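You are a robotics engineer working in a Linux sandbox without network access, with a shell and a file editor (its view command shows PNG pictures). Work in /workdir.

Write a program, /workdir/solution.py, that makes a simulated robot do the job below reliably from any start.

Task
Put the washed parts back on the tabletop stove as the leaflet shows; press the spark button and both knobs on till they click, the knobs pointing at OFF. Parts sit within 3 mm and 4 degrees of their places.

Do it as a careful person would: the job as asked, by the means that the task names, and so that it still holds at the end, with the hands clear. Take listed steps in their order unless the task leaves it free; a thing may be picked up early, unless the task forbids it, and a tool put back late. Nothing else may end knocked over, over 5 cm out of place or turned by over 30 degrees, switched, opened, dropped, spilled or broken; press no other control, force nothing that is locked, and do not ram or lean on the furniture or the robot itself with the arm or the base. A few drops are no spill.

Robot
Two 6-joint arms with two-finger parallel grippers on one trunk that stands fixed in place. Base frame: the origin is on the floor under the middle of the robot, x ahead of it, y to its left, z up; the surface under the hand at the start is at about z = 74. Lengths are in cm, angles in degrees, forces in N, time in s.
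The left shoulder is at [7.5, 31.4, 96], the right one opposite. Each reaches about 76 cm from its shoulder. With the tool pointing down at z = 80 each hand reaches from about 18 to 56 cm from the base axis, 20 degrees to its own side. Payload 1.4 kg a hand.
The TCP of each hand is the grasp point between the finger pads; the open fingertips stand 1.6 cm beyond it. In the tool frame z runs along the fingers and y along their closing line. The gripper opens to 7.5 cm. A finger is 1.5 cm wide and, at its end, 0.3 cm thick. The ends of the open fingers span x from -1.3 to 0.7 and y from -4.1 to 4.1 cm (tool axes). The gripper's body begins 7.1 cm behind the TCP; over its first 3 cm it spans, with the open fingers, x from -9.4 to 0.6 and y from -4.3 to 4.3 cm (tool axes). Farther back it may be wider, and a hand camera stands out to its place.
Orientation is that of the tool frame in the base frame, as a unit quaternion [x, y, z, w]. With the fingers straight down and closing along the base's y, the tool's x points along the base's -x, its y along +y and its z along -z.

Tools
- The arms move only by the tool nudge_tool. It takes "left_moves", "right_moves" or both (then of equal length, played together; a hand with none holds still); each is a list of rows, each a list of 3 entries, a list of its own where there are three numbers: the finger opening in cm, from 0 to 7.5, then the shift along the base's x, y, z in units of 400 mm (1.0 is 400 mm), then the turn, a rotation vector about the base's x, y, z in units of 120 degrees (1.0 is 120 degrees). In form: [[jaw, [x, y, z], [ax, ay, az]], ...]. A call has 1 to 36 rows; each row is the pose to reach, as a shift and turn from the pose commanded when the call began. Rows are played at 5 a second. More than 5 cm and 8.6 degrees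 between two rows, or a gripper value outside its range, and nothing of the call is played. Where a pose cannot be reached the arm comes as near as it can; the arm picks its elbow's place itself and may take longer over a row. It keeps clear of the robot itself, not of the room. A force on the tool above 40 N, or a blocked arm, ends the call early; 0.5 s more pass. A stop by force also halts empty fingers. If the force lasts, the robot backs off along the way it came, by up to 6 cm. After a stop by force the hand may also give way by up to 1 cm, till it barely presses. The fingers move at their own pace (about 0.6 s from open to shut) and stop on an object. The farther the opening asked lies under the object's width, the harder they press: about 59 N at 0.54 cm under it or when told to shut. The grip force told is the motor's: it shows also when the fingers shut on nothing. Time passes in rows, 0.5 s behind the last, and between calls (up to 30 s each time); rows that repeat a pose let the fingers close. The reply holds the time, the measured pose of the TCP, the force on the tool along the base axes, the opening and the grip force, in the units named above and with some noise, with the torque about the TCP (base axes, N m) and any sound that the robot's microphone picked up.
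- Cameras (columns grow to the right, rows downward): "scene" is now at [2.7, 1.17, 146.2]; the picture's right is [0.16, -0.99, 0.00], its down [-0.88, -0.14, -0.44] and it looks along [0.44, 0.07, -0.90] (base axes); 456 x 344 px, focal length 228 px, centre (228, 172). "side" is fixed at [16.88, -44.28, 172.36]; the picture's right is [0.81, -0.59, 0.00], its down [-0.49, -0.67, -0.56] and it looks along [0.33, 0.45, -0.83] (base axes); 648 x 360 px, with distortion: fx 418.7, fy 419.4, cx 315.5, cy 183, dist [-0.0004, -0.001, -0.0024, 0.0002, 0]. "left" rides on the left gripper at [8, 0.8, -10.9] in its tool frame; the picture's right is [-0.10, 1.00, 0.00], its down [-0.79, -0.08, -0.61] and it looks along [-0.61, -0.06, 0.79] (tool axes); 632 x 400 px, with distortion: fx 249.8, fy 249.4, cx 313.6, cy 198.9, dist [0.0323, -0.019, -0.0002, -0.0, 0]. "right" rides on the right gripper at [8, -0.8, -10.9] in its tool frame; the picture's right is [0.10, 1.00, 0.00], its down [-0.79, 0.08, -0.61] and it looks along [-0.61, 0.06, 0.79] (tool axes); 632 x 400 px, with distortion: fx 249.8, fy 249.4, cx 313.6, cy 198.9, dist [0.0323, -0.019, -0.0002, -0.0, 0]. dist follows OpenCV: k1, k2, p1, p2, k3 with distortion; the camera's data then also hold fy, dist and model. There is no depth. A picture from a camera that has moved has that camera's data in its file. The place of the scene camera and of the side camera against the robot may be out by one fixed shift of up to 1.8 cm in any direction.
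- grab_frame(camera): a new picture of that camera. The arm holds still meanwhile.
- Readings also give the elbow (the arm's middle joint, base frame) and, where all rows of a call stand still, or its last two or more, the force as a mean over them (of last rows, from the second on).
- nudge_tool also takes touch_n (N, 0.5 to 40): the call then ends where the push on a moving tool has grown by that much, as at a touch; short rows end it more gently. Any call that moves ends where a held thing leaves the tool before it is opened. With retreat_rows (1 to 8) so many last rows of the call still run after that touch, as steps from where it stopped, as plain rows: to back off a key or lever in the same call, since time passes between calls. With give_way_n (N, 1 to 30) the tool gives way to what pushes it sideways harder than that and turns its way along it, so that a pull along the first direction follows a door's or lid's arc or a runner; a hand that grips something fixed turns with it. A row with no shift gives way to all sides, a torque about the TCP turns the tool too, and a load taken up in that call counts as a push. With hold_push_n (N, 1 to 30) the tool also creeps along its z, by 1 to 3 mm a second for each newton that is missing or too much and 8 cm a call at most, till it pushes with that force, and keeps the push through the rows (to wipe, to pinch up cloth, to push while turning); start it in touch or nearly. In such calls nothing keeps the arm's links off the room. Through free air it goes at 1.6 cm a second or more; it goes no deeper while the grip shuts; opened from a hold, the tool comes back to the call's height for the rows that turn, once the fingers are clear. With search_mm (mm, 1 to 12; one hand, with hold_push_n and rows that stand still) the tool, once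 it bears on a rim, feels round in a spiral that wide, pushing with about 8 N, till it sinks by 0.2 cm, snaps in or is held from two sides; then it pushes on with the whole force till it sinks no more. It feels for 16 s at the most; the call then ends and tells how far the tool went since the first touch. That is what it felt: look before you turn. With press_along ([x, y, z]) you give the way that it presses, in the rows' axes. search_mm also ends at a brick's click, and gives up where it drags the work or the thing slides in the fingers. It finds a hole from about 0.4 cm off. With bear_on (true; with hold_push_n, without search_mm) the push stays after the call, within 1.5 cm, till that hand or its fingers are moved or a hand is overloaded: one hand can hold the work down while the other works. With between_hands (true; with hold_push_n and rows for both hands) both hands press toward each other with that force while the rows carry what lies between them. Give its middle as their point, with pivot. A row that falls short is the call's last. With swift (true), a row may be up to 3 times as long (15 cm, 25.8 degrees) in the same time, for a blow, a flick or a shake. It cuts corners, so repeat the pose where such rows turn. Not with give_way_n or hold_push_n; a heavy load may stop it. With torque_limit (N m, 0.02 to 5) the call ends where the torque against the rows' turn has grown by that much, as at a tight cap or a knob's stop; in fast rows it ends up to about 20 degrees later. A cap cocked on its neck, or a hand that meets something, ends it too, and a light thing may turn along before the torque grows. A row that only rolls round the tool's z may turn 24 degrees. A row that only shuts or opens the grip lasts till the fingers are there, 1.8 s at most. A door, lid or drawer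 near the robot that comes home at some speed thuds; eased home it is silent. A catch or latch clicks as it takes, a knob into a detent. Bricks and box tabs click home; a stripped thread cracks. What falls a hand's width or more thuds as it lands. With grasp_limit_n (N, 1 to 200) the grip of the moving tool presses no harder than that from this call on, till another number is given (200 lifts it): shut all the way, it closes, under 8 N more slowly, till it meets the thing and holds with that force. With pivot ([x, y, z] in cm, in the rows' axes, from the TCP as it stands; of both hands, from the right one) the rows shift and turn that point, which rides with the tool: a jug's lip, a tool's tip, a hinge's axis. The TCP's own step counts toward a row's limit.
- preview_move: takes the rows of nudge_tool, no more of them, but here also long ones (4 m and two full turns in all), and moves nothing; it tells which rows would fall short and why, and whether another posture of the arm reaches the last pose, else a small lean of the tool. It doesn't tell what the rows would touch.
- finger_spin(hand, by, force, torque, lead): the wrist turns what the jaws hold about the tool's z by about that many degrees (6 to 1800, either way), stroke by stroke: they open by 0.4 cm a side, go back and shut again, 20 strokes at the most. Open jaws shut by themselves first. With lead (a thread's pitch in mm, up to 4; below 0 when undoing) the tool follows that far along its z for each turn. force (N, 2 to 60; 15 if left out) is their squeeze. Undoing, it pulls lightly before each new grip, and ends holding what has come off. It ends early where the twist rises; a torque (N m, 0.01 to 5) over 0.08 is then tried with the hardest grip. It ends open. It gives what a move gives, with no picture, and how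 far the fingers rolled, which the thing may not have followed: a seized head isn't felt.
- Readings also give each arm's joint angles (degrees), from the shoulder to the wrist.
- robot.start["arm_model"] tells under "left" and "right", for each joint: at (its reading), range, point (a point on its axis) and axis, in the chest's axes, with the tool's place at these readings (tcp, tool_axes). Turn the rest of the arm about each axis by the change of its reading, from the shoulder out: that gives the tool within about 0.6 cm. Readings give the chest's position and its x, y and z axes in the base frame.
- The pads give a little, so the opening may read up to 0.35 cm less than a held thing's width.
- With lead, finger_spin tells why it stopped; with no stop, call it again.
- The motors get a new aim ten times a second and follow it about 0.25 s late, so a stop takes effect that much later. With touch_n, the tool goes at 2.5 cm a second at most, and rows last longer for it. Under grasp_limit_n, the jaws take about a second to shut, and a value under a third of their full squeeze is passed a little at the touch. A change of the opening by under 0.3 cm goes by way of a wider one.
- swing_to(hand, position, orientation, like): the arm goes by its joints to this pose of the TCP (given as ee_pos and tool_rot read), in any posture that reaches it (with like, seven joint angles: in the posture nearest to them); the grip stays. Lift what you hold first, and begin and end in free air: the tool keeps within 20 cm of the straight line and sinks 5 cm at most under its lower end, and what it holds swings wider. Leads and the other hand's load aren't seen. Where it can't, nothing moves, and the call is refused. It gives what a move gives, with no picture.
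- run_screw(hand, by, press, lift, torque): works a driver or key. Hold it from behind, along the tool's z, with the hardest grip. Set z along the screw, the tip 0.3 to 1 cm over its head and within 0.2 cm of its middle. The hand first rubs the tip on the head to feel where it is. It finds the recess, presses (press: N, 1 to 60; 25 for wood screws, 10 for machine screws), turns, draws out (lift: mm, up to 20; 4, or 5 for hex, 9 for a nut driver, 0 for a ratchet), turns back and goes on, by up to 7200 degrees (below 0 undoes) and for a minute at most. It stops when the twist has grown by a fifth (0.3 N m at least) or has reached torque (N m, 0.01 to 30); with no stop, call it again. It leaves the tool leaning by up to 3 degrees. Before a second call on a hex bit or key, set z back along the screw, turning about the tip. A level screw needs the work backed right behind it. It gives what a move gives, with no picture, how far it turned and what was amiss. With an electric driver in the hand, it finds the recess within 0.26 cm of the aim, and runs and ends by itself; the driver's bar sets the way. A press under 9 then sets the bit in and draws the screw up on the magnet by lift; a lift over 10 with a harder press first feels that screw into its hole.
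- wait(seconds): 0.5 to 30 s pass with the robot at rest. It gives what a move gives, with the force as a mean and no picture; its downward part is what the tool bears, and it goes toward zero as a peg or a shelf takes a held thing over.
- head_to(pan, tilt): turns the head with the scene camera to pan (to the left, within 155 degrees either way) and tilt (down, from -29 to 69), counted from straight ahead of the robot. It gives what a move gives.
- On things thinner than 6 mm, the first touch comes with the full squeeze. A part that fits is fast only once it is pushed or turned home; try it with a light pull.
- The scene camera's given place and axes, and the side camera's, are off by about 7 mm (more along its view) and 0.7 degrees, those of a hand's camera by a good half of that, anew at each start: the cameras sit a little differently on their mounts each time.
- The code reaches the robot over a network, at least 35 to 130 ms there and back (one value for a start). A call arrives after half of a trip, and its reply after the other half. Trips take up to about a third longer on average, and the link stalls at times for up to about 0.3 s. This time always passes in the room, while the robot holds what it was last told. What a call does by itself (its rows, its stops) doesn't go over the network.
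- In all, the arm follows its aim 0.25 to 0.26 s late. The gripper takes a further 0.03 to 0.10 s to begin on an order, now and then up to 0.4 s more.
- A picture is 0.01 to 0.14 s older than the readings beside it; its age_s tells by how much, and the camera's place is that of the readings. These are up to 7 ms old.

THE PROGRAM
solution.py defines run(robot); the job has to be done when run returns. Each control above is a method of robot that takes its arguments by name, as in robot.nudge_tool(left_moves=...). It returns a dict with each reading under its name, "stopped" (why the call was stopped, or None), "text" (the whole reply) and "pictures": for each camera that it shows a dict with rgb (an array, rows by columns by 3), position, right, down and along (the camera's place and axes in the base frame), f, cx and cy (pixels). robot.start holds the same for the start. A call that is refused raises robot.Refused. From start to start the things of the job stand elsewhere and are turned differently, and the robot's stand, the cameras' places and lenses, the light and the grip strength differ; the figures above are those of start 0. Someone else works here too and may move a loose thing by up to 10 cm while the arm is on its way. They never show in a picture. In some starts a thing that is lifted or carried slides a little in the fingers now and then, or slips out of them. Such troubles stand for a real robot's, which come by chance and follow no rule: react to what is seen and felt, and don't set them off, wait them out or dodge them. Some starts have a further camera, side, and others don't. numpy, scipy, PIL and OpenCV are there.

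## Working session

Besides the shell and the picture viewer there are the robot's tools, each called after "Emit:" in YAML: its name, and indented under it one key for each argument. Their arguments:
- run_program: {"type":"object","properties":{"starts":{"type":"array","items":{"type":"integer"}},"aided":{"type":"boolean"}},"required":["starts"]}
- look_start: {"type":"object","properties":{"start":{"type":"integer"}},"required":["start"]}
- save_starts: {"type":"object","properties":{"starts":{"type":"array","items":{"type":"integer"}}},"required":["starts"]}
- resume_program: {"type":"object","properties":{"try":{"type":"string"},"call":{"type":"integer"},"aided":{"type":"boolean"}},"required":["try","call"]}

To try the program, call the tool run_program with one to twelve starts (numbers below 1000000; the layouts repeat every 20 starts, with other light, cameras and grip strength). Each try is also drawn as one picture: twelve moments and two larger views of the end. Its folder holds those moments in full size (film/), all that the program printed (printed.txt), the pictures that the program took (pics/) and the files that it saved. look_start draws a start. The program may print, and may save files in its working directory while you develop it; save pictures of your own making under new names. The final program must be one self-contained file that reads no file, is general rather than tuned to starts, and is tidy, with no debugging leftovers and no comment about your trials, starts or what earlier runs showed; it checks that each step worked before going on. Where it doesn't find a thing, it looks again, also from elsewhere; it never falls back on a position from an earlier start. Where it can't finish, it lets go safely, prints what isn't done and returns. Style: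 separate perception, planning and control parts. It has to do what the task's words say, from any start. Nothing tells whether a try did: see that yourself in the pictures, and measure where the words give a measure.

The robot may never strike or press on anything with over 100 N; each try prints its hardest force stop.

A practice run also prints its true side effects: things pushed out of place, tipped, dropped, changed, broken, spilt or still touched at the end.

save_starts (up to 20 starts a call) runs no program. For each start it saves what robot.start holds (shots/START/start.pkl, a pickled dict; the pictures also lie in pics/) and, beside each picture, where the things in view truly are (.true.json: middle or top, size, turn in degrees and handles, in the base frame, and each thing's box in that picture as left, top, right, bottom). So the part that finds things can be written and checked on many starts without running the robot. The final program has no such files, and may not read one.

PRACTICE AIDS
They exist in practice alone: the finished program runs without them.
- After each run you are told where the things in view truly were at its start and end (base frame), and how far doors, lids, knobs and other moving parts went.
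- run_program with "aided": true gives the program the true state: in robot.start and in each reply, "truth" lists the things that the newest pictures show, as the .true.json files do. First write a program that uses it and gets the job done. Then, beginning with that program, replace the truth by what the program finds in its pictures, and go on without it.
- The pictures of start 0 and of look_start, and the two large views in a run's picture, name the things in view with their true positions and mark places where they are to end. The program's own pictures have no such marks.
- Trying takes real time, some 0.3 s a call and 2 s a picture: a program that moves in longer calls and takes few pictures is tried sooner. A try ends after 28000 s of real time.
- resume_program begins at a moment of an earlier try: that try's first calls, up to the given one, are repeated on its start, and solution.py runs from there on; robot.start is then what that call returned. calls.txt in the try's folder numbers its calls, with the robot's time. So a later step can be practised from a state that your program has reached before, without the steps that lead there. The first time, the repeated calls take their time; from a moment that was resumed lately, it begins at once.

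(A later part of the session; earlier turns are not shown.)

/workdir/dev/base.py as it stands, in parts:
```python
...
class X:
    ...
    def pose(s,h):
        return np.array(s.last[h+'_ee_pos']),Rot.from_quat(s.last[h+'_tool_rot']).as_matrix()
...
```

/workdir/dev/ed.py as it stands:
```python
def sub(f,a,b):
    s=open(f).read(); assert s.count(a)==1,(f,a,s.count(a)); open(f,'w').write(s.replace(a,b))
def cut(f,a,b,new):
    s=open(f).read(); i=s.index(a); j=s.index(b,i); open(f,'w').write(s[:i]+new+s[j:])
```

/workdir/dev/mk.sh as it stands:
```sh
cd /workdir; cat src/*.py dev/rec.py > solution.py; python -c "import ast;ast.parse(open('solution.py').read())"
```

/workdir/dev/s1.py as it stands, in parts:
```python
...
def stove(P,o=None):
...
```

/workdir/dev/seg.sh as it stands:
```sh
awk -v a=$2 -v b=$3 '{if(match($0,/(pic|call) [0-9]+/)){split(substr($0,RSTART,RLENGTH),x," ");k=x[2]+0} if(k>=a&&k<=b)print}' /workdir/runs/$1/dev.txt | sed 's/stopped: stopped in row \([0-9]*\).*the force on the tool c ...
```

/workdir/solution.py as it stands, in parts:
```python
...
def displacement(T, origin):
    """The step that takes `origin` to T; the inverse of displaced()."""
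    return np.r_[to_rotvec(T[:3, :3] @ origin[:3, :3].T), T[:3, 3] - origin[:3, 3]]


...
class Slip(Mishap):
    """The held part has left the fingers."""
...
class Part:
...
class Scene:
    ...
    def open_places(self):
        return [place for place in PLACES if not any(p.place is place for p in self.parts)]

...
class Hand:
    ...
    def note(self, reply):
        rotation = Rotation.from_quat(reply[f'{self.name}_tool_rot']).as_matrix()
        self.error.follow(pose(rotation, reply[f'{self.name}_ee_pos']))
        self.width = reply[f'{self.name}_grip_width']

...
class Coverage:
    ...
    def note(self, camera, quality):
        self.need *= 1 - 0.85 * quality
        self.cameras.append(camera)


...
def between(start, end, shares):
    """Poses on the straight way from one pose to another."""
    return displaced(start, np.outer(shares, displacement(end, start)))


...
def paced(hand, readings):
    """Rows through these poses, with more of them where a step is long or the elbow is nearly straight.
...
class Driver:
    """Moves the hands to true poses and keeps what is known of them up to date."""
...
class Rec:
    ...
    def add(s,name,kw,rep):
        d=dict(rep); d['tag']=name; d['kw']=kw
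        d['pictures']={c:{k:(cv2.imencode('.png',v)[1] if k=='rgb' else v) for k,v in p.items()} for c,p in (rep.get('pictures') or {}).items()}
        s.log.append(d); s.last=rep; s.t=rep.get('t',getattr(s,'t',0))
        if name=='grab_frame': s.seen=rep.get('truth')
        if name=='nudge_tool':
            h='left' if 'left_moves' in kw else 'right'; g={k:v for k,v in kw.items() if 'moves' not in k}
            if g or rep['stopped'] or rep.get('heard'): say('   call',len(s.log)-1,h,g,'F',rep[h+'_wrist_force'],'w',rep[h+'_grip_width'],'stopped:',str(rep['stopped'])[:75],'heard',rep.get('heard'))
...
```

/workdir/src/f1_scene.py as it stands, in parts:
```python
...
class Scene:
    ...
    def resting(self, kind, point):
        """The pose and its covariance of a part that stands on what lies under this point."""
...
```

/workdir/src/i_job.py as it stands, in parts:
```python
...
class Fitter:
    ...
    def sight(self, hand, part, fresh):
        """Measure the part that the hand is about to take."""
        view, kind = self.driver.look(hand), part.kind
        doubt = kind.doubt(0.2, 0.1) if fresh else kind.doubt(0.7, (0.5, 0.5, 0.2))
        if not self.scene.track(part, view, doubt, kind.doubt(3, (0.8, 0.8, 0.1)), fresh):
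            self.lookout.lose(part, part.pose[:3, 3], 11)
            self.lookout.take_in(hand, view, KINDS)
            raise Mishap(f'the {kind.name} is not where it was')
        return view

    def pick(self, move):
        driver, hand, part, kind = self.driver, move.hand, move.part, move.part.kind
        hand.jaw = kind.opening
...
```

Emit:
run_program:
  starts: [1,3,5,7,9,12]
  aided: true

```text
start 1: the program ran to its end; ended at 1156 s after 754 calls; force stops 0; side effects: none; picture: runs/030_start1/film.png
truly, at the start (base frame, cm): tabletop stove middle [40.7, 18.0, 78.3], turned -90.0 degrees; drip pan middle [51.5, 57.8, 75.3], turned -91.0 degrees; pan support middle [32.2, 58.0, 77.3], turned -91.0 degrees; large burner head middle [55.3, 43.1, 75.7], turned -91.0 degrees; large flame ring middle [67.5, -12.4, 74.6], turned 30.0 degrees; large burner cap middle [37.3, 43.3, 75.3], turned -91.0 degrees; drip pan middle [54.5, -30.7, 75.3], turned -31.0 degrees; pan support middle [30.4, -31.3, 77.3], turned -16.0 degrees; small burner head middle [52.9, -11.0, 75.7], turned -109.0 degrees; small flame ring middle [46.3, 43.2, 75.2], turned -91.0 degrees; small burner cap middle [41.6, -10.6, 75.3], turned 179.0 degrees; stove knob middle [29.0, 41.9, 76.0], turned 24.0 degrees; stove knob middle [30.4, -7.1, 76.0], turned -152.0 degrees; spark button middle [32.5, -12.5, 75.6], turned -170.0 degrees; green draining board middle [39.7, -17.3, 74.3], turned -88.0 degrees; teal draining board middle [41.9, 52.2, 74.3], turned -91.0 degrees
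truly, at the end (base frame, cm): tabletop stove middle [40.7, 18.0, 78.3], turned -90.0 degrees; drip pan middle [44.0, 27.5, 81.3], turned -97.0 degrees; pan support middle [32.2, 58.0, 77.3], turned -91.0 degrees; large burner head middle [44.0, 27.5, 82.5], turned -85.0 degrees; large flame ring middle [44.0, 27.5, 83.6], turned -76.0 degrees; large burner cap middle [44.1, 27.5, 84.4], turned -101.0 degrees; drip pan middle [43.9, 8.4, 81.3], turned 77.0 degrees; pan support middle [30.1, -31.3, 77.3], turned -16.0 degrees; small burner head middle [44.0, 8.5, 82.5], turned -69.0 degrees; small flame ring middle [44.0, 8.4, 83.6], turned -106.0 degrees; small burner cap middle [44.0, 8.4, 84.4], turned -129.0 degrees; stove knob middle [29.0, 41.9, 76.0], turned 24.0 degrees; stove knob middle [30.2, -7.0, 76.0], turned -152.0 degrees; spark button middle [32.3, -12.5, 75.6], turned -170.0 degrees; teal draining board middle [41.9, 52.2, 74.3], turned -91.0 degrees; sauced tortilla middle [55.2, -64.6, 75.9]
[122] test flip: upturned large burner head TRUE [31.9, 3.6] y27.0 t180 z80.6
[216] test flip: upturned small burner head TRUE [32.7, 2.2] y-42.0 t180 z80.6
[324] test flip: upturned large flame ring TRUE [32.7, 3.5] y-13.0 t180 z80.6
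[448] test flip: upturned small flame ring TRUE [32.6, 3.3] y-28.0 t180 z80.6
[572] test flip: upturned large burner cap TRUE [33.6, 3.4] y1.0 t180 z80.6
[668] test flip: upturned small burner cap TRUE [32.3, 2.9] y11.0 t180 z80.6
[755] All parts are in their places.

start 3: the program ran to its end; ended at 1168 s after 785 calls; force stops 0; side effects: none; picture: runs/030_start3/film.png
truly, at the start (base frame, cm): tabletop stove middle [45.7, 18.0, 78.3], turned -90.0 degrees; drip pan middle [55.6, 58.9, 75.3], turned -90.0 degrees; pan support middle [36.3, 58.9, 77.3], turned -90.0 degrees; large burner head middle [59.6, 44.2, 75.7], turned -90.0 degrees; large flame ring middle [50.0, -7.3, 75.2], turned 63.0 degrees; large burner cap middle [41.6, 44.2, 75.3], turned -90.0 degrees; drip pan middle [54.6, -29.4, 75.3], turned 91.0 degrees; pan support middle [36.7, -23.4, 77.3], turned -92.0 degrees; small burner head middle [71.3, -13.2, 75.1], turned -39.0 degrees; small flame ring middle [50.6, 44.2, 75.2], turned -90.0 degrees; small burner cap middle [59.6, -8.0, 75.3], turned -103.0 degrees; stove knob middle [31.5, 45.6, 76.0], turned 147.0 degrees; stove knob middle [29.7, -7.1, 76.0], turned -82.0 degrees; spark button middle [41.8, -11.9, 75.6], turned -178.0 degrees; teal draining board middle [46.1, 53.2, 74.3], turned -90.0 degrees; green draining board middle [46.7, -18.0, 74.3], turned -92.0 degrees
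truly, at the end (base frame, cm): tabletop stove middle [45.7, 18.0, 78.3], turned -90.0 degrees; drip pan middle [49.0, 27.4, 81.3], turned 156.0 degrees; pan support middle [36.3, 58.9, 77.3], turned -90.0 degrees; large burner head middle [49.0, 27.4, 82.5], turned -88.0 degrees; large flame ring middle [49.1, 27.5, 83.6], turned -126.0 degrees; large burner cap middle [49.0, 27.4, 84.4], turned -109.0 degrees; drip pan middle [49.0, 8.5, 81.3], turned 56.0 degrees; pan support middle [36.7, -23.4, 77.3], turned -92.0 degrees; small burner head middle [49.0, 8.4, 82.5], turned -10.0 degrees; small flame ring middle [49.0, 8.4, 83.6], turned -136.0 degrees; small burner cap middle [49.1, 8.5, 84.4], turned -51.0 degrees; stove knob middle [31.5, 45.6, 76.0], turned 147.0 degrees; stove knob middle [29.7, -7.0, 76.0], turned -82.0 degrees; spark button middle [41.9, -11.8, 75.6], turned -178.0 degrees; teal draining board middle [46.1, 53.2, 74.3], turned -90.0 degrees
[119] test flip: upturned large burner head TRUE [37.4, 3.6] y10.0 t180 z80.6
[247] test flip: upturned small burner head TRUE [36.8, 4.0] y56.0 t180 z80.6
[367] test flip: upturned large flame ring TRUE [38.1, 3.6] y116.0 t180 z80.6
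[493] test flip: upturned small flame ring TRUE [37.9, 3.5] y-11.0 t180 z80.6
[614] test flip: upturned large burner cap TRUE [38.6, 3.4] y0.0 t180 z80.6
[709] test flip: upturned small burner cap TRUE [37.1, 3.0] y172.0 t180 z80.6
[786] All parts are in their places.

start 5: the program ran to its end; ended at 1148 s after 706 calls; force stops 0; side effects: none; picture: runs/030_start5/film.png
truly, at the start (base frame, cm): tabletop stove middle [50.2, 7.7, 78.3], turned -91.0 degrees; drip pan middle [60.6, 48.9, 75.3], turned -90.0 degrees; pan support middle [41.3, 48.9, 77.3], turned -90.0 degrees; large burner head middle [64.6, 34.2, 75.7], turned -90.0 degrees; large flame ring middle [55.6, -18.6, 75.2], turned -86.0 degrees; large burner cap middle [46.6, 34.2, 75.3], turned -90.0 degrees; drip pan middle [65.7, -32.0, 75.3], turned -14.0 degrees; pan support middle [42.3, -34.3, 77.3], turned -86.0 degrees; small burner head middle [65.6, -16.1, 75.7], turned 96.0 degrees; small flame ring middle [55.6, 34.2, 75.2], turned -90.0 degrees; small burner cap middle [47.7, -20.6, 75.3], turned 47.0 degrees; stove knob middle [34.0, 36.1, 76.0], turned -134.0 degrees; stove knob middle [34.6, -22.8, 76.0], turned 61.0 degrees; spark button middle [51.6, -26.1, 75.6], turned -86.0 degrees; green draining board middle [51.7, -27.9, 74.3], turned -86.0 degrees; teal draining board middle [51.1, 43.2, 74.3], turned -90.0 degrees
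truly, at the end (base frame, cm): tabletop stove middle [50.2, 7.7, 78.3], turned -91.0 degrees; drip pan middle [53.7, 17.2, 81.3], turned -174.0 degrees; pan support middle [41.3, 48.9, 77.3], turned -90.0 degrees; large burner head middle [53.6, 17.2, 82.5], turned -147.0 degrees; large flame ring middle [53.7, 17.1, 83.6], turned 4.0 degrees; large burner cap middle [53.6, 17.1, 84.4], turned -119.0 degrees; drip pan middle [53.4, -1.8, 81.3], turned -12.0 degrees; pan support middle [42.3, -34.3, 77.3], turned -86.0 degrees; small burner head middle [53.5, -1.8, 82.5], turned 90.0 degrees; small flame ring middle [53.4, -1.8, 83.6], turned 37.0 degrees; small burner cap middle [53.4, -1.8, 84.4], turned 71.0 degrees; stove knob middle [34.0, 36.1, 76.0], turned -134.0 degrees; stove knob middle [34.6, -22.8, 76.0], turned 61.0 degrees; spark button middle [51.6, -26.1, 75.6], turned -86.0 degrees; teal draining board middle [51.1, 43.2, 74.3], turned -90.0 degrees; green draining board middle [51.7, -27.9, 74.3], turned -86.0 degrees
[109] test flip: upturned large burner head TRUE [41.8, -6.6] y-20.0 t180 z80.6
[214] test flip: upturned small burner head TRUE [41.4, -7.6] y79.0 t180 z80.6
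[318] test flip: upturned large flame ring TRUE [42.1, 3.0] y54.0 t180 z80.6
[405] test flip: upturned small flame ring TRUE [42.2, -6.9] y2.0 t180 z80.6
[413] the upturned small flame ring cannot be taken as planned; trying again
[511] test flip: upturned large burner cap TRUE [43.6, 2.6] y-32.0 t180 z80.6
[622] test flip: upturned small burner cap TRUE [42.0, -7.0] y102.0 t180 z80.6
[707] All parts are in their places.

start 7: the program ran to its end; ended at 977 s after 494 calls; force stops 0; side effects: stove head small on the floor; picture: runs/030_start7/film.png
truly, at the start (base frame, cm): tabletop stove middle [40.6, 8.0, 78.3], turned -90.0 degrees; drip pan middle [50.6, 48.9, 75.3], turned -90.0 degrees; pan support middle [31.3, 48.9, 77.3], turned -90.0 degrees; large burner head middle [54.6, 34.2, 75.7], turned -90.0 degrees; large flame ring middle [45.6, -18.2, 75.2], turned -90.0 degrees; large burner cap middle [36.6, 34.2, 75.3], turned -90.0 degrees; drip pan middle [61.2, -33.6, 75.1], turned 57.0 degrees; pan support middle [37.0, -37.9, 77.3], turned 62.0 degrees; small burner head middle [55.3, -14.7, 75.7], turned 8.0 degrees; small flame ring middle [45.6, 34.2, 75.2], turned -90.0 degrees; small burner cap middle [34.8, -15.6, 75.3], turned -143.0 degrees; stove knob middle [29.3, 37.8, 76.0], turned 93.0 degrees; stove knob middle [24.2, -18.2, 76.0], turned -120.0 degrees; spark button middle [41.1, -25.4, 75.6], turned -90.0 degrees; green draining board middle [41.1, -27.2, 74.3], turned -90.0 degrees; teal draining board middle [41.1, 43.2, 74.3], turned -90.0 degrees
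truly, at the end (base frame, cm): tabletop stove middle [40.6, 8.0, 78.3], turned -90.0 degrees; drip pan middle [43.9, 17.6, 81.3], turned -123.0 degrees; pan support middle [31.3, 48.9, 77.3], turned -90.0 degrees; large burner head middle [43.9, 17.5, 82.5], turned 156.0 degrees; large flame ring middle [45.4, -18.2, 75.2], turned -90.0 degrees; large burner cap middle [36.6, 34.2, 75.3], turned -90.0 degrees; drip pan middle [43.9, -1.6, 81.3], turned 39.0 degrees; pan support middle [36.8, -37.9, 77.3], turned 62.0 degrees; small burner head middle [-92.6, -123.8, 2.1], turned -43.0 degrees; small flame ring middle [46.0, 34.7, 75.2], turned -90.0 degrees; small burner cap middle [35.3, -16.2, 75.3], turned -135.0 degrees; stove knob middle [29.3, 37.8, 76.0], turned 93.0 degrees; stove knob middle [24.0, -18.1, 76.0], turned -120.0 degrees; spark button middle [40.9, -25.4, 75.6], turned -90.0 degrees; teal draining board middle [41.1, 43.2, 74.3], turned -90.0 degrees; green draining board middle [40.9, -27.2, 74.3], turned -90.0 degrees
[108] test flip: upturned large burner head TRUE [31.5, 23.6] y-52.0 t180 z80.6
[200] test flip: upturned small burner head TRUE [32.6, -7.6] y173.0 t180 z80.6
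[253] the upturned small burner head has slipped from the fingers; trying again
[494] no small burner head was found
[495] Not done: right small burner head, left large flame ring, right small flame ring, left large burner cap, right small burner cap.

start 9: the program ran to its end; ended at 976 s after 671 calls; force stops 0; side effects: none; picture: runs/030_start9/film.png
truly, at the start (base frame, cm): tabletop stove middle [45.7, 2.4, 78.3], turned -91.0 degrees; drip pan middle [55.6, 43.9, 75.3], turned -90.0 degrees; pan support middle [36.3, 43.9, 77.3], turned -90.0 degrees; large burner head middle [59.6, 29.2, 75.7], turned -90.0 degrees; large flame ring middle [50.6, -23.2, 75.2], turned -90.0 degrees; large burner cap middle [41.6, 29.2, 75.3], turned -90.0 degrees; drip pan middle [60.1, -46.2, 75.3], turned 173.0 degrees; pan support middle [35.6, -47.1, 77.2], turned 174.0 degrees; small burner head middle [70.6, -27.8, 75.1], turned 163.0 degrees; small flame ring middle [50.6, 29.2, 75.2], turned -90.0 degrees; small burner cap middle [39.7, -27.1, 75.3], turned 87.0 degrees; stove knob middle [33.2, 31.0, 76.0], turned 5.0 degrees; stove knob middle [31.0, -25.6, 76.0], turned -64.0 degrees; spark button middle [49.0, -30.7, 75.6], turned 0.0 degrees; teal draining board middle [46.1, 38.2, 74.3], turned -90.0 degrees; green draining board middle [46.1, -32.2, 74.3], turned -90.0 degrees
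truly, at the end (base frame, cm): tabletop stove middle [45.7, 2.4, 78.3], turned -91.0 degrees; drip pan middle [49.3, 12.0, 81.3], turned -111.0 degrees; pan support middle [36.3, 43.9, 77.3], turned -90.0 degrees; large burner head middle [49.2, 11.8, 82.5], turned -148.0 degrees; large flame ring middle [49.2, 11.9, 83.6], turned -106.0 degrees; large burner cap middle [49.2, 11.9, 84.4], turned 60.0 degrees; drip pan middle [48.8, -7.3, 81.3], turned 168.0 degrees; pan support middle [35.6, -47.1, 77.2], turned 174.0 degrees; small burner head middle [48.8, -7.2, 82.5], turned -32.0 degrees; small flame ring middle [48.8, -7.3, 83.6], turned -136.0 degrees; small burner cap middle [48.8, -7.3, 84.4], turned 113.0 degrees; stove knob middle [33.2, 31.0, 76.0], turned 5.0 degrees; stove knob middle [31.0, -25.6, 76.0], turned -64.0 degrees; spark button middle [49.0, -30.7, 75.6], turned 0.0 degrees; teal draining board middle [46.1, 38.2, 74.3], turned -90.0 degrees; green draining board middle [46.1, -32.2, 74.3], turned -90.0 degrees
[97] test flip: upturned large burner head TRUE [36.5, -1.9] y13.0 t180 z80.6
[131] the fingers did not get round the upturned large burner head; trying again
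[232] test flip: upturned small burner head TRUE [37.1, -12.9] y3.0 t180 z80.6
[286] the small burner head has slipped from the fingers; trying again
[332] test flip: upturned large flame ring TRUE [38.1, 16.8] y165.0 t180 z80.6
[436] test flip: upturned small flame ring TRUE [37.1, -2.2] y-28.0 t180 z80.6
[563] test flip: upturned large burner cap TRUE [37.8, -2.1] y14.0 t180 z80.6
[643] the small burner cap has slipped from the fingers; trying again
[672] All parts are in their places.

start 12: the program ran to its end; ended at 1155 s after 747 calls; force stops 0; side effects: none; picture: runs/030_start12/film.png
truly, at the start (base frame, cm): tabletop stove middle [50.6, 18.0, 78.3], turned -90.0 degrees; drip pan middle [60.6, 58.9, 75.3], turned -90.0 degrees; pan support middle [41.3, 58.9, 77.3], turned -90.0 degrees; large burner head middle [64.6, 44.2, 75.7], turned -90.0 degrees; large flame ring middle [54.3, -6.5, 75.2], turned 69.0 degrees; large burner cap middle [46.6, 44.2, 75.3], turned -90.0 degrees; drip pan middle [65.2, -30.5, 75.3], turned -16.0 degrees; pan support middle [39.9, -31.8, 77.2], turned 80.0 degrees; small burner head middle [67.2, -17.2, 75.7], turned 27.0 degrees; small flame ring middle [55.6, 44.2, 75.2], turned -90.0 degrees; small burner cap middle [44.0, -11.0, 75.3], turned 136.0 degrees; stove knob middle [37.6, 44.2, 76.0], turned -90.0 degrees; stove knob middle [35.9, -5.9, 76.0], turned 25.0 degrees; spark button middle [43.9, -17.7, 75.6], turned -58.0 degrees; teal draining board middle [51.1, 53.2, 74.3], turned -90.0 degrees; green draining board middle [51.1, -17.2, 74.3], turned -90.0 degrees
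truly, at the end (base frame, cm): tabletop stove middle [50.6, 18.0, 78.3], turned -90.0 degrees; drip pan middle [54.0, 27.5, 81.3], turned -89.0 degrees; pan support middle [41.3, 58.9, 77.3], turned -90.0 degrees; large burner head middle [54.0, 27.4, 82.5], turned -55.0 degrees; large flame ring middle [54.0, 27.5, 83.6], turned 155.0 degrees; large burner cap middle [54.1, 27.4, 84.4], turned 81.0 degrees; drip pan middle [54.1, 8.4, 81.3], turned -1.0 degrees; pan support middle [39.9, -31.8, 77.2], turned 80.0 degrees; small burner head middle [54.0, 8.6, 82.5], turned 33.0 degrees; small flame ring middle [54.0, 8.5, 83.6], turned -26.0 degrees; small burner cap middle [54.0, 8.5, 84.4], turned 156.0 degrees; stove knob middle [37.6, 44.2, 76.0], turned -90.0 degrees; stove knob middle [35.9, -5.9, 76.0], turned 25.0 degrees; spark button middle [44.0, -17.7, 75.6], turned -58.0 degrees; teal draining board middle [51.1, 53.2, 74.3], turned -90.0 degrees
[119] test flip: upturned large burner head TRUE [42.1, 4.2] y-35.0 t180 z80.6
[243] test flip: upturned small burner head TRUE [41.6, 13.8] y-16.0 t180 z80.6
[252] the small burner head may lie the other way up; trying again
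[330] test flip: upturned large flame ring TRUE [42.8, 3.4] y95.0 t180 z80.6
[442] test flip: upturned small flame ring TRUE [42.3, 3.4] y-21.0 t180 z80.6
[490] the upturned small flame ring cannot be taken as planned; trying again
[491] the upturned small flame ring is out of reach; trying again
[499] the upturned small flame ring cannot be taken as planned; trying again
[500] the upturned small flame ring is out of reach; trying again
[508] the upturned small flame ring cannot be taken as planned; trying again
[530] the upturned small flame ring cannot be taken as planned; trying again
[623] test flip: upturned large burner cap TRUE [43.6, 3.5] y18.0 t180 z80.6
[714] the small burner cap is not where it was; trying again
[748] All parts are in their places.
```

```bash
cd /workdir; sh dev/seg.sh 030_start7 232 258 | cut -c1-190; echo; sh dev/seg.sh 030_start12 478 545 | grep -v "admit.*\(support\|knob\|button\|cap\)" | cut -c1-190; echo; sh dev/seg.sh 030_start9 122 134 | cut -c1-190;  sh dev/seg.sh 030_start12 706 716 | cut -c1-190
```

```text
pic 232 r 0.65/135 | rner head 0.67,0.74/293 [-0.8 -0.0  0.0 | 0.03  0.01  0.05] at 44.57 -30.26 76.49 l1.2 y9.8 TRUE [44.7, -30.8] y143.0 t179 z76.8 
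pic 234 r 0.75/754 | rner head 0.64,0.79/298 [-1.8  1.2 -0.0 |-0.25 -0.29  0.37] at 31.53 -6.31 83.05 l2.1 y40.2 TRUE [32.1, -6.7] y173.0 t179 z83.1 
   call 235 right {'touch_n': 8} F [-0.7, 0.3, 3.5] w 4.15 
   jaws 6.1 -> 6.04
pic 238 r 0.75/1208 | rner head 0.64,0.70/285 [-1.0  0.5  0.0 |-0.07 -0.07 -0.17] at 31.87 -6.14 80.43 l1.1 y40.0 TRUE [32.4, -6.6] y173.0 t180 z80.6 
== right small burner head right cost 5.8 lean 44 twist -100 from [31.9 -6.1 80.4] [31.4 -3.2 83.5]
pic 240 r 0.70/2890 | rner head 0.88,0.88/258 [ 0.7  0.2 -0.0 |-0.05 -0.08  0.35] at 31.81 -6.22 80.78 l0.8 y40.0 TRUE [32.4, -6.6] y173.0 t180 z80.6 
pic 242 r 0.74/2651 | rner head 0.87,0.87/303 [ 0.7 -0.1 -0.0 | 0.01  0.03 -0.11] at 31.82 -6.19 80.67 l0.7 y40.0 TRUE [32.4, -6.6] y173.0 t180 z80.6 
   call 243 right {'touch_n': 10} F [-1.2, -0.3, 0.4] w 6.04 
pic 244 r 0.78/2507 | rner head 0.84,0.84/354 [ 0.1 -0.3 -0.0 | 0.00  0.02 -0.05] at 31.82 -6.17 80.61 l0.5 y40.0 TRUE [32.4, -6.6] y173.0 t180 z80.6 
   jaws 0.0 -> 4.17
pic 250 r 0.73/2891 | rner head 0.69,0.84/319 [ 4.6  2.8  0.0 |-0.27  0.61 -0.57] at 31.79 -5.77 82.49 l5.9 y-60.0 TRUE [32.6, -6.5] y173.0 t179 z83.1 
   call 252 right {} F [0.0, -0.8, -0.1] w 0.01 stopped: stopped in row 4 (right hand): the held thing left the tool; the commanded  heard None
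!!!! the upturned small burner head has slipped from the fingers; trying again
   LOSE upturned small burner head [31.8 -5.8 82.5] 8
   call 253 right {} F [0.6, -0.1, 0.5] w 6.07 stopped: None heard thud, thud
   jaws 6.1 -> 6.07
pic 256 r 0.73/2215
pic 258 r 0.88/817
     admit stove knob m1.43 at 23.4 -17.7 74.5 l0 TRUE [24.0, -18.1] y-120.0 t0 z74.6

pic 478 r 0.83/1206 | lame ring 0.91,0.91/417 [-0.7  0.6 -0.0 |-0.17  0.05 -0.00] at 53.78 -5.70 76.58 l1.1 y40.1 TRUE [53.8, -6.6] y-30.0 t179 z76.7 
pic 480 r 0.84/1156 | lame ring 0.84,0.88/420 [ 0.3  0.1 -0.0 |-0.03 -0.02  0.02] at 42.17 4.25 82.85 l0.7 y40.4 TRUE [42.4, 3.5] y-30.0 t179 z82.9 
   call 481 right {'touch_n': 8} F [0.2, 1.2, -0.9] w 4.32 
   jaws 6.3 -> 6.34
pic 484 r 0.79/1599 | lame ring 0.94,0.94/449 [ 0.5 -0.6 -0.0 | 0.02 -0.10 -0.15] at 42.28 4.09 80.45 l0.8 y40.0 TRUE [42.5, 3.4] y-31.0 t180 z80.6 
== right small flame ring left cost 7.1 lean 46 twist -170 from [42.3  4.1 80.5] [44.5 13.3 83.1]
pic 489 l 0.90/2254 | lame ring 0.97,0.97/285 [-0.1 -0.0 -0.0 |-0.02  0.02 -0.57] at 42.25 4.11 79.88 l0.7 y40.0 TRUE [42.5, 3.4] y-31.0 t180 z80.6 
!!!! the upturned small flame ring cannot be taken as planned; trying again
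== right small flame ring left cost inf lean 44 twist 0 from [42.3  4.1 79.9] [44.3  2.8 83.1]
!!!! the upturned small flame ring is out of reach; trying again
   LOSE upturned small flame ring [42.3  4.1 79.9] 4
pic 493 l 0.84/2068
     admit upturned small flame ring m1.58 at 42.2 4.0 80.5 l3 TRUE [42.5, 3.4] y-31.0 t180 z80.6
== right small flame ring right cost 7.0 lean 43 twist -60 from [42.2  4.  80.5] [44.6 13.7 83.1]
pic 498 r 0.87/2980 | lame ring 0.96,0.96/279 [-0.5 -0.1  0.0 |-0.00  0.13 -0.65] at 42.17 4.16 79.86 l2.2 y0.0 TRUE [42.5, 3.4] y-31.0 t180 z80.6 
!!!! the upturned small flame ring cannot be taken as planned; trying again
== right small flame ring left cost inf lean 46 twist 0 from [42.2  4.2 79.9] [44.3  2.8 83.1]
!!!! the upturned small flame ring is out of reach; trying again
   LOSE upturned small flame ring [42.2  4.2 79.9] 4
pic 502 r 0.82/1503
     admit upturned small flame ring m1.49 at 42.2 4.0 80.6 l3 TRUE [42.5, 3.4] y-31.0 t180 z80.6
== right small flame ring left cost 8.3 lean 43 twist -160 from [42.2  4.  80.6] [44.3  2.8 83.1]
pic 507 l 0.91/3013 | lame ring 0.98,0.98/283 [ 0.1  0.0 -0.0 | 0.01  0.04 -0.59] at 42.17 4.07 79.98 l2.8 y-0.0 TRUE [42.5, 3.4] y-31.0 t180 z80.6 
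!!!! the upturned small flame ring cannot be taken as planned; trying again
== right small flame ring left cost 9.4 lean 7 twist -10 from [42.2  4.1 80. ] [41.9 33.2 80.6]
pic 511 l 0.83/1922 | lame ring 0.95,0.95/432 [-0.2 -0.4  0.0 | 0.05 -0.05  0.53] at 42.23 4.02 80.50 l2.3 y0.0 TRUE [42.5, 3.4] y-31.0 t180 z80.6 
pic 513 l 0.82/1493 | lame ring 0.89,0.89/484 [ 0.1 -0.1 -0.0 |-0.03  0.01  0.05] at 42.19 4.04 80.55 l2.2 y0.0 TRUE [42.5, 3.4] y-31.0 t180 z80.6 
   call 514 left {'touch_n': 10} F [-1.8, 0.7, 1.5] w 6.3 
pic 515 l 0.82/1139 | lame ring 0.86,0.86/513 [ 0.0 -0.4 -0.0 |-0.02 -0.01  0.03] at 42.18 4.03 80.58 l1.8 y-0.0 TRUE [42.5, 3.4] y-31.0 t180 z80.6 
   jaws 0.0 -> 4.34
pic 521 l 0.84/1579 | lame ring 0.93,0.93/468 [-0.3 -2.2 -0.0 | 0.07  0.00 -0.11] at 42.38 4.04 82.99 l0.9 y-9.7 TRUE [42.6, 3.4] y-31.0 t180 z83.1 
pic 523 l 0.79/1870 | lame ring 0.92,0.92/467 [-0.1 -0.2 -0.0 | 0.02 -0.00 -0.03] at 41.91 33.18 82.71 l0.3 y10.2 TRUE [42.5, 32.5] y-11.0 t179 z82.8 
   call 524 left {'touch_n': 8} F [-0.7, 0.2, -0.5] w 4.34 
   jaws 6.3 -> 6.35
pic 527 l 0.79/2340 | lame ring 0.93,0.93/441 [-0.6  1.8 -0.0 |-0.05  0.00 -0.04] at 41.83 33.19 80.56 l1.9 y10.0 TRUE [42.5, 32.5] y-11.0 t180 z80.6 
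== right small flame ring left cost 6.8 lean 39 twist -120 from [41.8 33.2 80.6] [44.6 13.7 83.1]
pic 529 l 0.88/2554 | lame ring 0.96,0.96/284 [-0.2 -0.2  0.0 |-0.04  0.04 -0.61] at 41.80 33.24 79.95 l1.7 y10.0 TRUE [42.5, 32.5] y-11.0 t180 z80.6 
!!!! the upturned small flame ring cannot be taken as planned; trying again
== right small flame ring left cost 12.6 lean 38 twist 20 from [41.8 33.2 80. ] [41.9 33.2 80.6]
pic 533 l 0.82/1724 | lame ring 0.85,0.85/443 [-0.1 -0.7  0.0 | 0.08 -0.05  0.60] at 41.87 33.19 80.56 l1.3 y10.0 TRUE [42.5, 32.5] y-11.0 t180 z80.6 
pic 535 l 0.84/1579 | lame ring 0.92,0.92/483 [ 0.2 -0.2 -0.0 |-0.07 -0.02  0.04] at 41.81 33.16 80.59 l1.0 y10.0 TRUE [42.5, 32.5] y-11.0 t180 z80.6 
   call 536 left {'touch_n': 10} F [-0.1, 0.4, -0.3] w 6.35 
pic 537 l 0.84/1257 | lame ring 0.90,0.90/512 [ 0.2 -0.1 -0.0 | 0.02  0.01 -0.01] at 41.83 33.18 80.58 l0.8 y10.0 TRUE [42.5, 32.5] y-11.0 t180 z80.6 
   jaws 0.0 -> 4.35
pic 540 l 0.86/1657 | lame ring 0.92,0.92/472 [ 0.7 -1.2  0.0 | 0.04  0.02 -0.07] at 41.81 33.19 82.75 l0.4 y30.0 TRUE [42.4, 32.5] y-11.0 t180 z82.8 
pic 542 l 0.80/1999 | lame ring 0.92,0.92/472 [ 0.0 -0.1 -0.0 | 0.01 -0.00 -0.01] at 41.86 33.29 82.56 l0.3 y0.2 TRUE [42.5, 32.6] y-41.0 t180 z82.6 
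   call 543 left {'touch_n': 8} F [-0.2, -0.2, -0.7] w 4.35 
   jaws 6.3 -> 6.34

pic 123 l 0.00/0 | rner head 0.80,0.88/390 [-0.8 -0.5  0.0 |-0.08  0.31 -0.00] at 50.63 40.92 74.66 l1.6 y10.0 TRUE [49.5, 41.2] y85.0 t180 z74.6 
== left large burner head left cost 6.0 lean 40 twist -80 from [50.6 40.9 74.7] [42.1 -3.1 84. ]
pic 126 l 0.00/0 | rner head 0.94,0.94/336 [ 0.0 -0.2  0.0 |-0.28 -0.22 -0.28] at 50.35 40.69 74.38 l1.4 y10.0 TRUE [49.5, 41.2] y85.0 t180 z74.6 
pic 128 l 0.00/0 | rner head 0.93,0.93/394 [-0.1 -0.2  0.0 | 0.03 -0.04  0.13] at 50.38 40.65 74.51 l1.2 y10.0 TRUE [49.5, 41.2] y85.0 t180 z74.6 
   call 129 left {'touch_n': 10} F [2.1, 0.0, 2.0] w 7.42 TOUCH 5 None
pic 130 l 0.00/0 | rner head 0.92,0.92/416 [-0.0 -0.2  0.0 | 0.01  0.05  0.04] at 50.39 40.71 74.55 l1.0 y10.0 TRUE [49.5, 41.2] y85.0 t180 z74.6 
!!!! the fingers did not get round the upturned large burner head; trying again
== left large burner head left cost 6.6 lean 1 twist 10 from [50.4 40.7 74.6] [38.9 16.2 80.6]
pic 133 l 0.00/0 | rner head 0.79,0.77/372 [ 0.5 -0.3 -0.0 | 0.41 -0.03  0.02] at 50.80 40.68 74.57 l0.6 y10.0 TRUE [49.5, 41.2] y85.0 t180 z74.6 
pic 708 l 0.79/3622 | urner cap 0.97,0.97/225 [-0.4 -0.1  0.0 | 0.05 -0.10  0.01] at 53.46 28.25 83.69 l0.4 y0.7 TRUE [54.1, 27.4] y81.0 t0 z83.7 
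     misfit 0.11 0.01 0.4
== right small burner cap right cost 6.9 lean 40 twist -80 from [ 43.9 -10.3  74.6] [42.9  6.5 83.1]
pic 711 r 0.84/334 | urner cap 1.00,1.00/176 [ 0.0  0.0 -0.0 | 0.02  0.03 -0.04] at 43.92 -10.24 74.58 l0.1 y-0.0 TRUE [44.0, -11.0] y136.0 t0 z74.6 
pic 713 r 0.00/0 | urner cap 0.03,0.05/222 [ 0.0  0.0  0.0 | 0.00  0.00  0.00] at 43.92 -10.24 74.58 l0.1 y-0.0 TRUE [38.2, -13.8] y135.0 t0 z74.6 NOT THERE
   LOSE small burner cap [ 43.9 -10.2  74.6] 11
     admit stove knob m1.55 at 35.7 -5.2 74.6 l0 TRUE [35.9, -5.9] y25.0 t0 z74.6
!!!! the small burner cap is not where it was; trying again
pic 716 r 0.81/1655
     admit small burner cap m1.49 at 38.1 -13.2 74.6 l0 TRUE [38.2, -13.8] y135.0 t0 z74.6
== right small burner cap left cost 1.9 lean 25 twist -50 from [ 38.1 -13.2  74.6] direct
```

```bash
cd /workdir; python - <<'EOF'
exec(open('dev/ed.py').read())
sub('src/i_job.py','''is not where it was')
        return view
''','''is not where it was')
        if kind.upturned:    # it is taken with the camera straight above, which tells its height poorly
            part.pose[2, 3] = max(part.pose[2, 3], self.scene.resting(kind, part.pose[:3, 3])[0][2, 3])
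        return view
''')
EOF
grep -h "slipped" runs/*/printed.txt | sed -E 's/.*the (.*) has slipped.*/\1/' | sort | uniq -c | sort -rn; ls runs | wc -l; grep -c slipped runs/*/printed.txt | awk -F: '{print $2}' | sort | uniq -c;  grep -h "left the tool" runs/*/dev.txt | sed -E 's/.*stopped in row ([0-9]+).*/\1/' | sort -n | uniq -c | tr '\n' ';' | cut -c1-600
```

```text
     11 pan support
      9 drip pan
      6 small burner cap
      6 large burner head
      6 large burner cap
      5 large flame ring
      3 small flame ring
      3 small burner head
      2 upturned small burner head
      2 stove knob
      1 upturned small burner cap
138
    101 0
     24 1
      9 2
      4 3
     12 1;      2 2;      1 4;      3 7;      7 8;      3 9;      9 10;      1 11;      1 12;      1 14;      1 15;
```

```bash
cd /workdir; cat > dev/t_drop.py <<'EOF'


# development only: let each part fall once on its way
import random
_tru=tru
def tru(part): return _tru(Part(part.kind.proper,part.pose,None))
_print=print
def print(*a):
    (say if 'forced' in str(a[0]) else _print)(*(('!!!!',) if 'forced' in str(a[0]) else ()),*a)
_play=Driver.play; _dropped=set(); RND=None
def play(d,hand,readings,**guards):
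    global RND
    place=d.scene.open_places()[:1] if hand.part else None
    if place and hand.part.kind is place[0].kind and place[0] not in _dropped and not guards and len(readings)>7:
        RND=RND or random.Random(round(d.scene.stove[0,3]*1000))
        _dropped.add(place[0]); rows=paced(hand,readings); r=RND.randint(4,min(16,len(rows)-2)); batch=rows[:r+2]
        moves=[displacement(T,hand.aim) for T in batch]
        R=[[hand.part.kind.opening if i>=r-1 else hand.jaw,(m[3:]/40).tolist(),(np.degrees(m[:3])/120).tolist()] for i,m in enumerate(moves)]
        reply=d.robot.nudge_tool(**{hand.name+'_moves':R})
        for h in d.hands: h.note(reply)
        hand.aim=between(batch[-1],hand.error.reading,[.35])[0]; d.trail=d.trail[-4:]+[T[:3,3] for T in batch]
        raise Slip('forced drop of '+hand.part.kind.name+' at %s'%(batch[r-1]@hand.hold)[:3,3].round(1))
    return _play(d,hand,readings,**guards)
Driver.play=play
EOF
sh dev/mk.sh; cat dev/t_drop.py >> solution.py; python -c "import solution"
```

```text
(no output)
```

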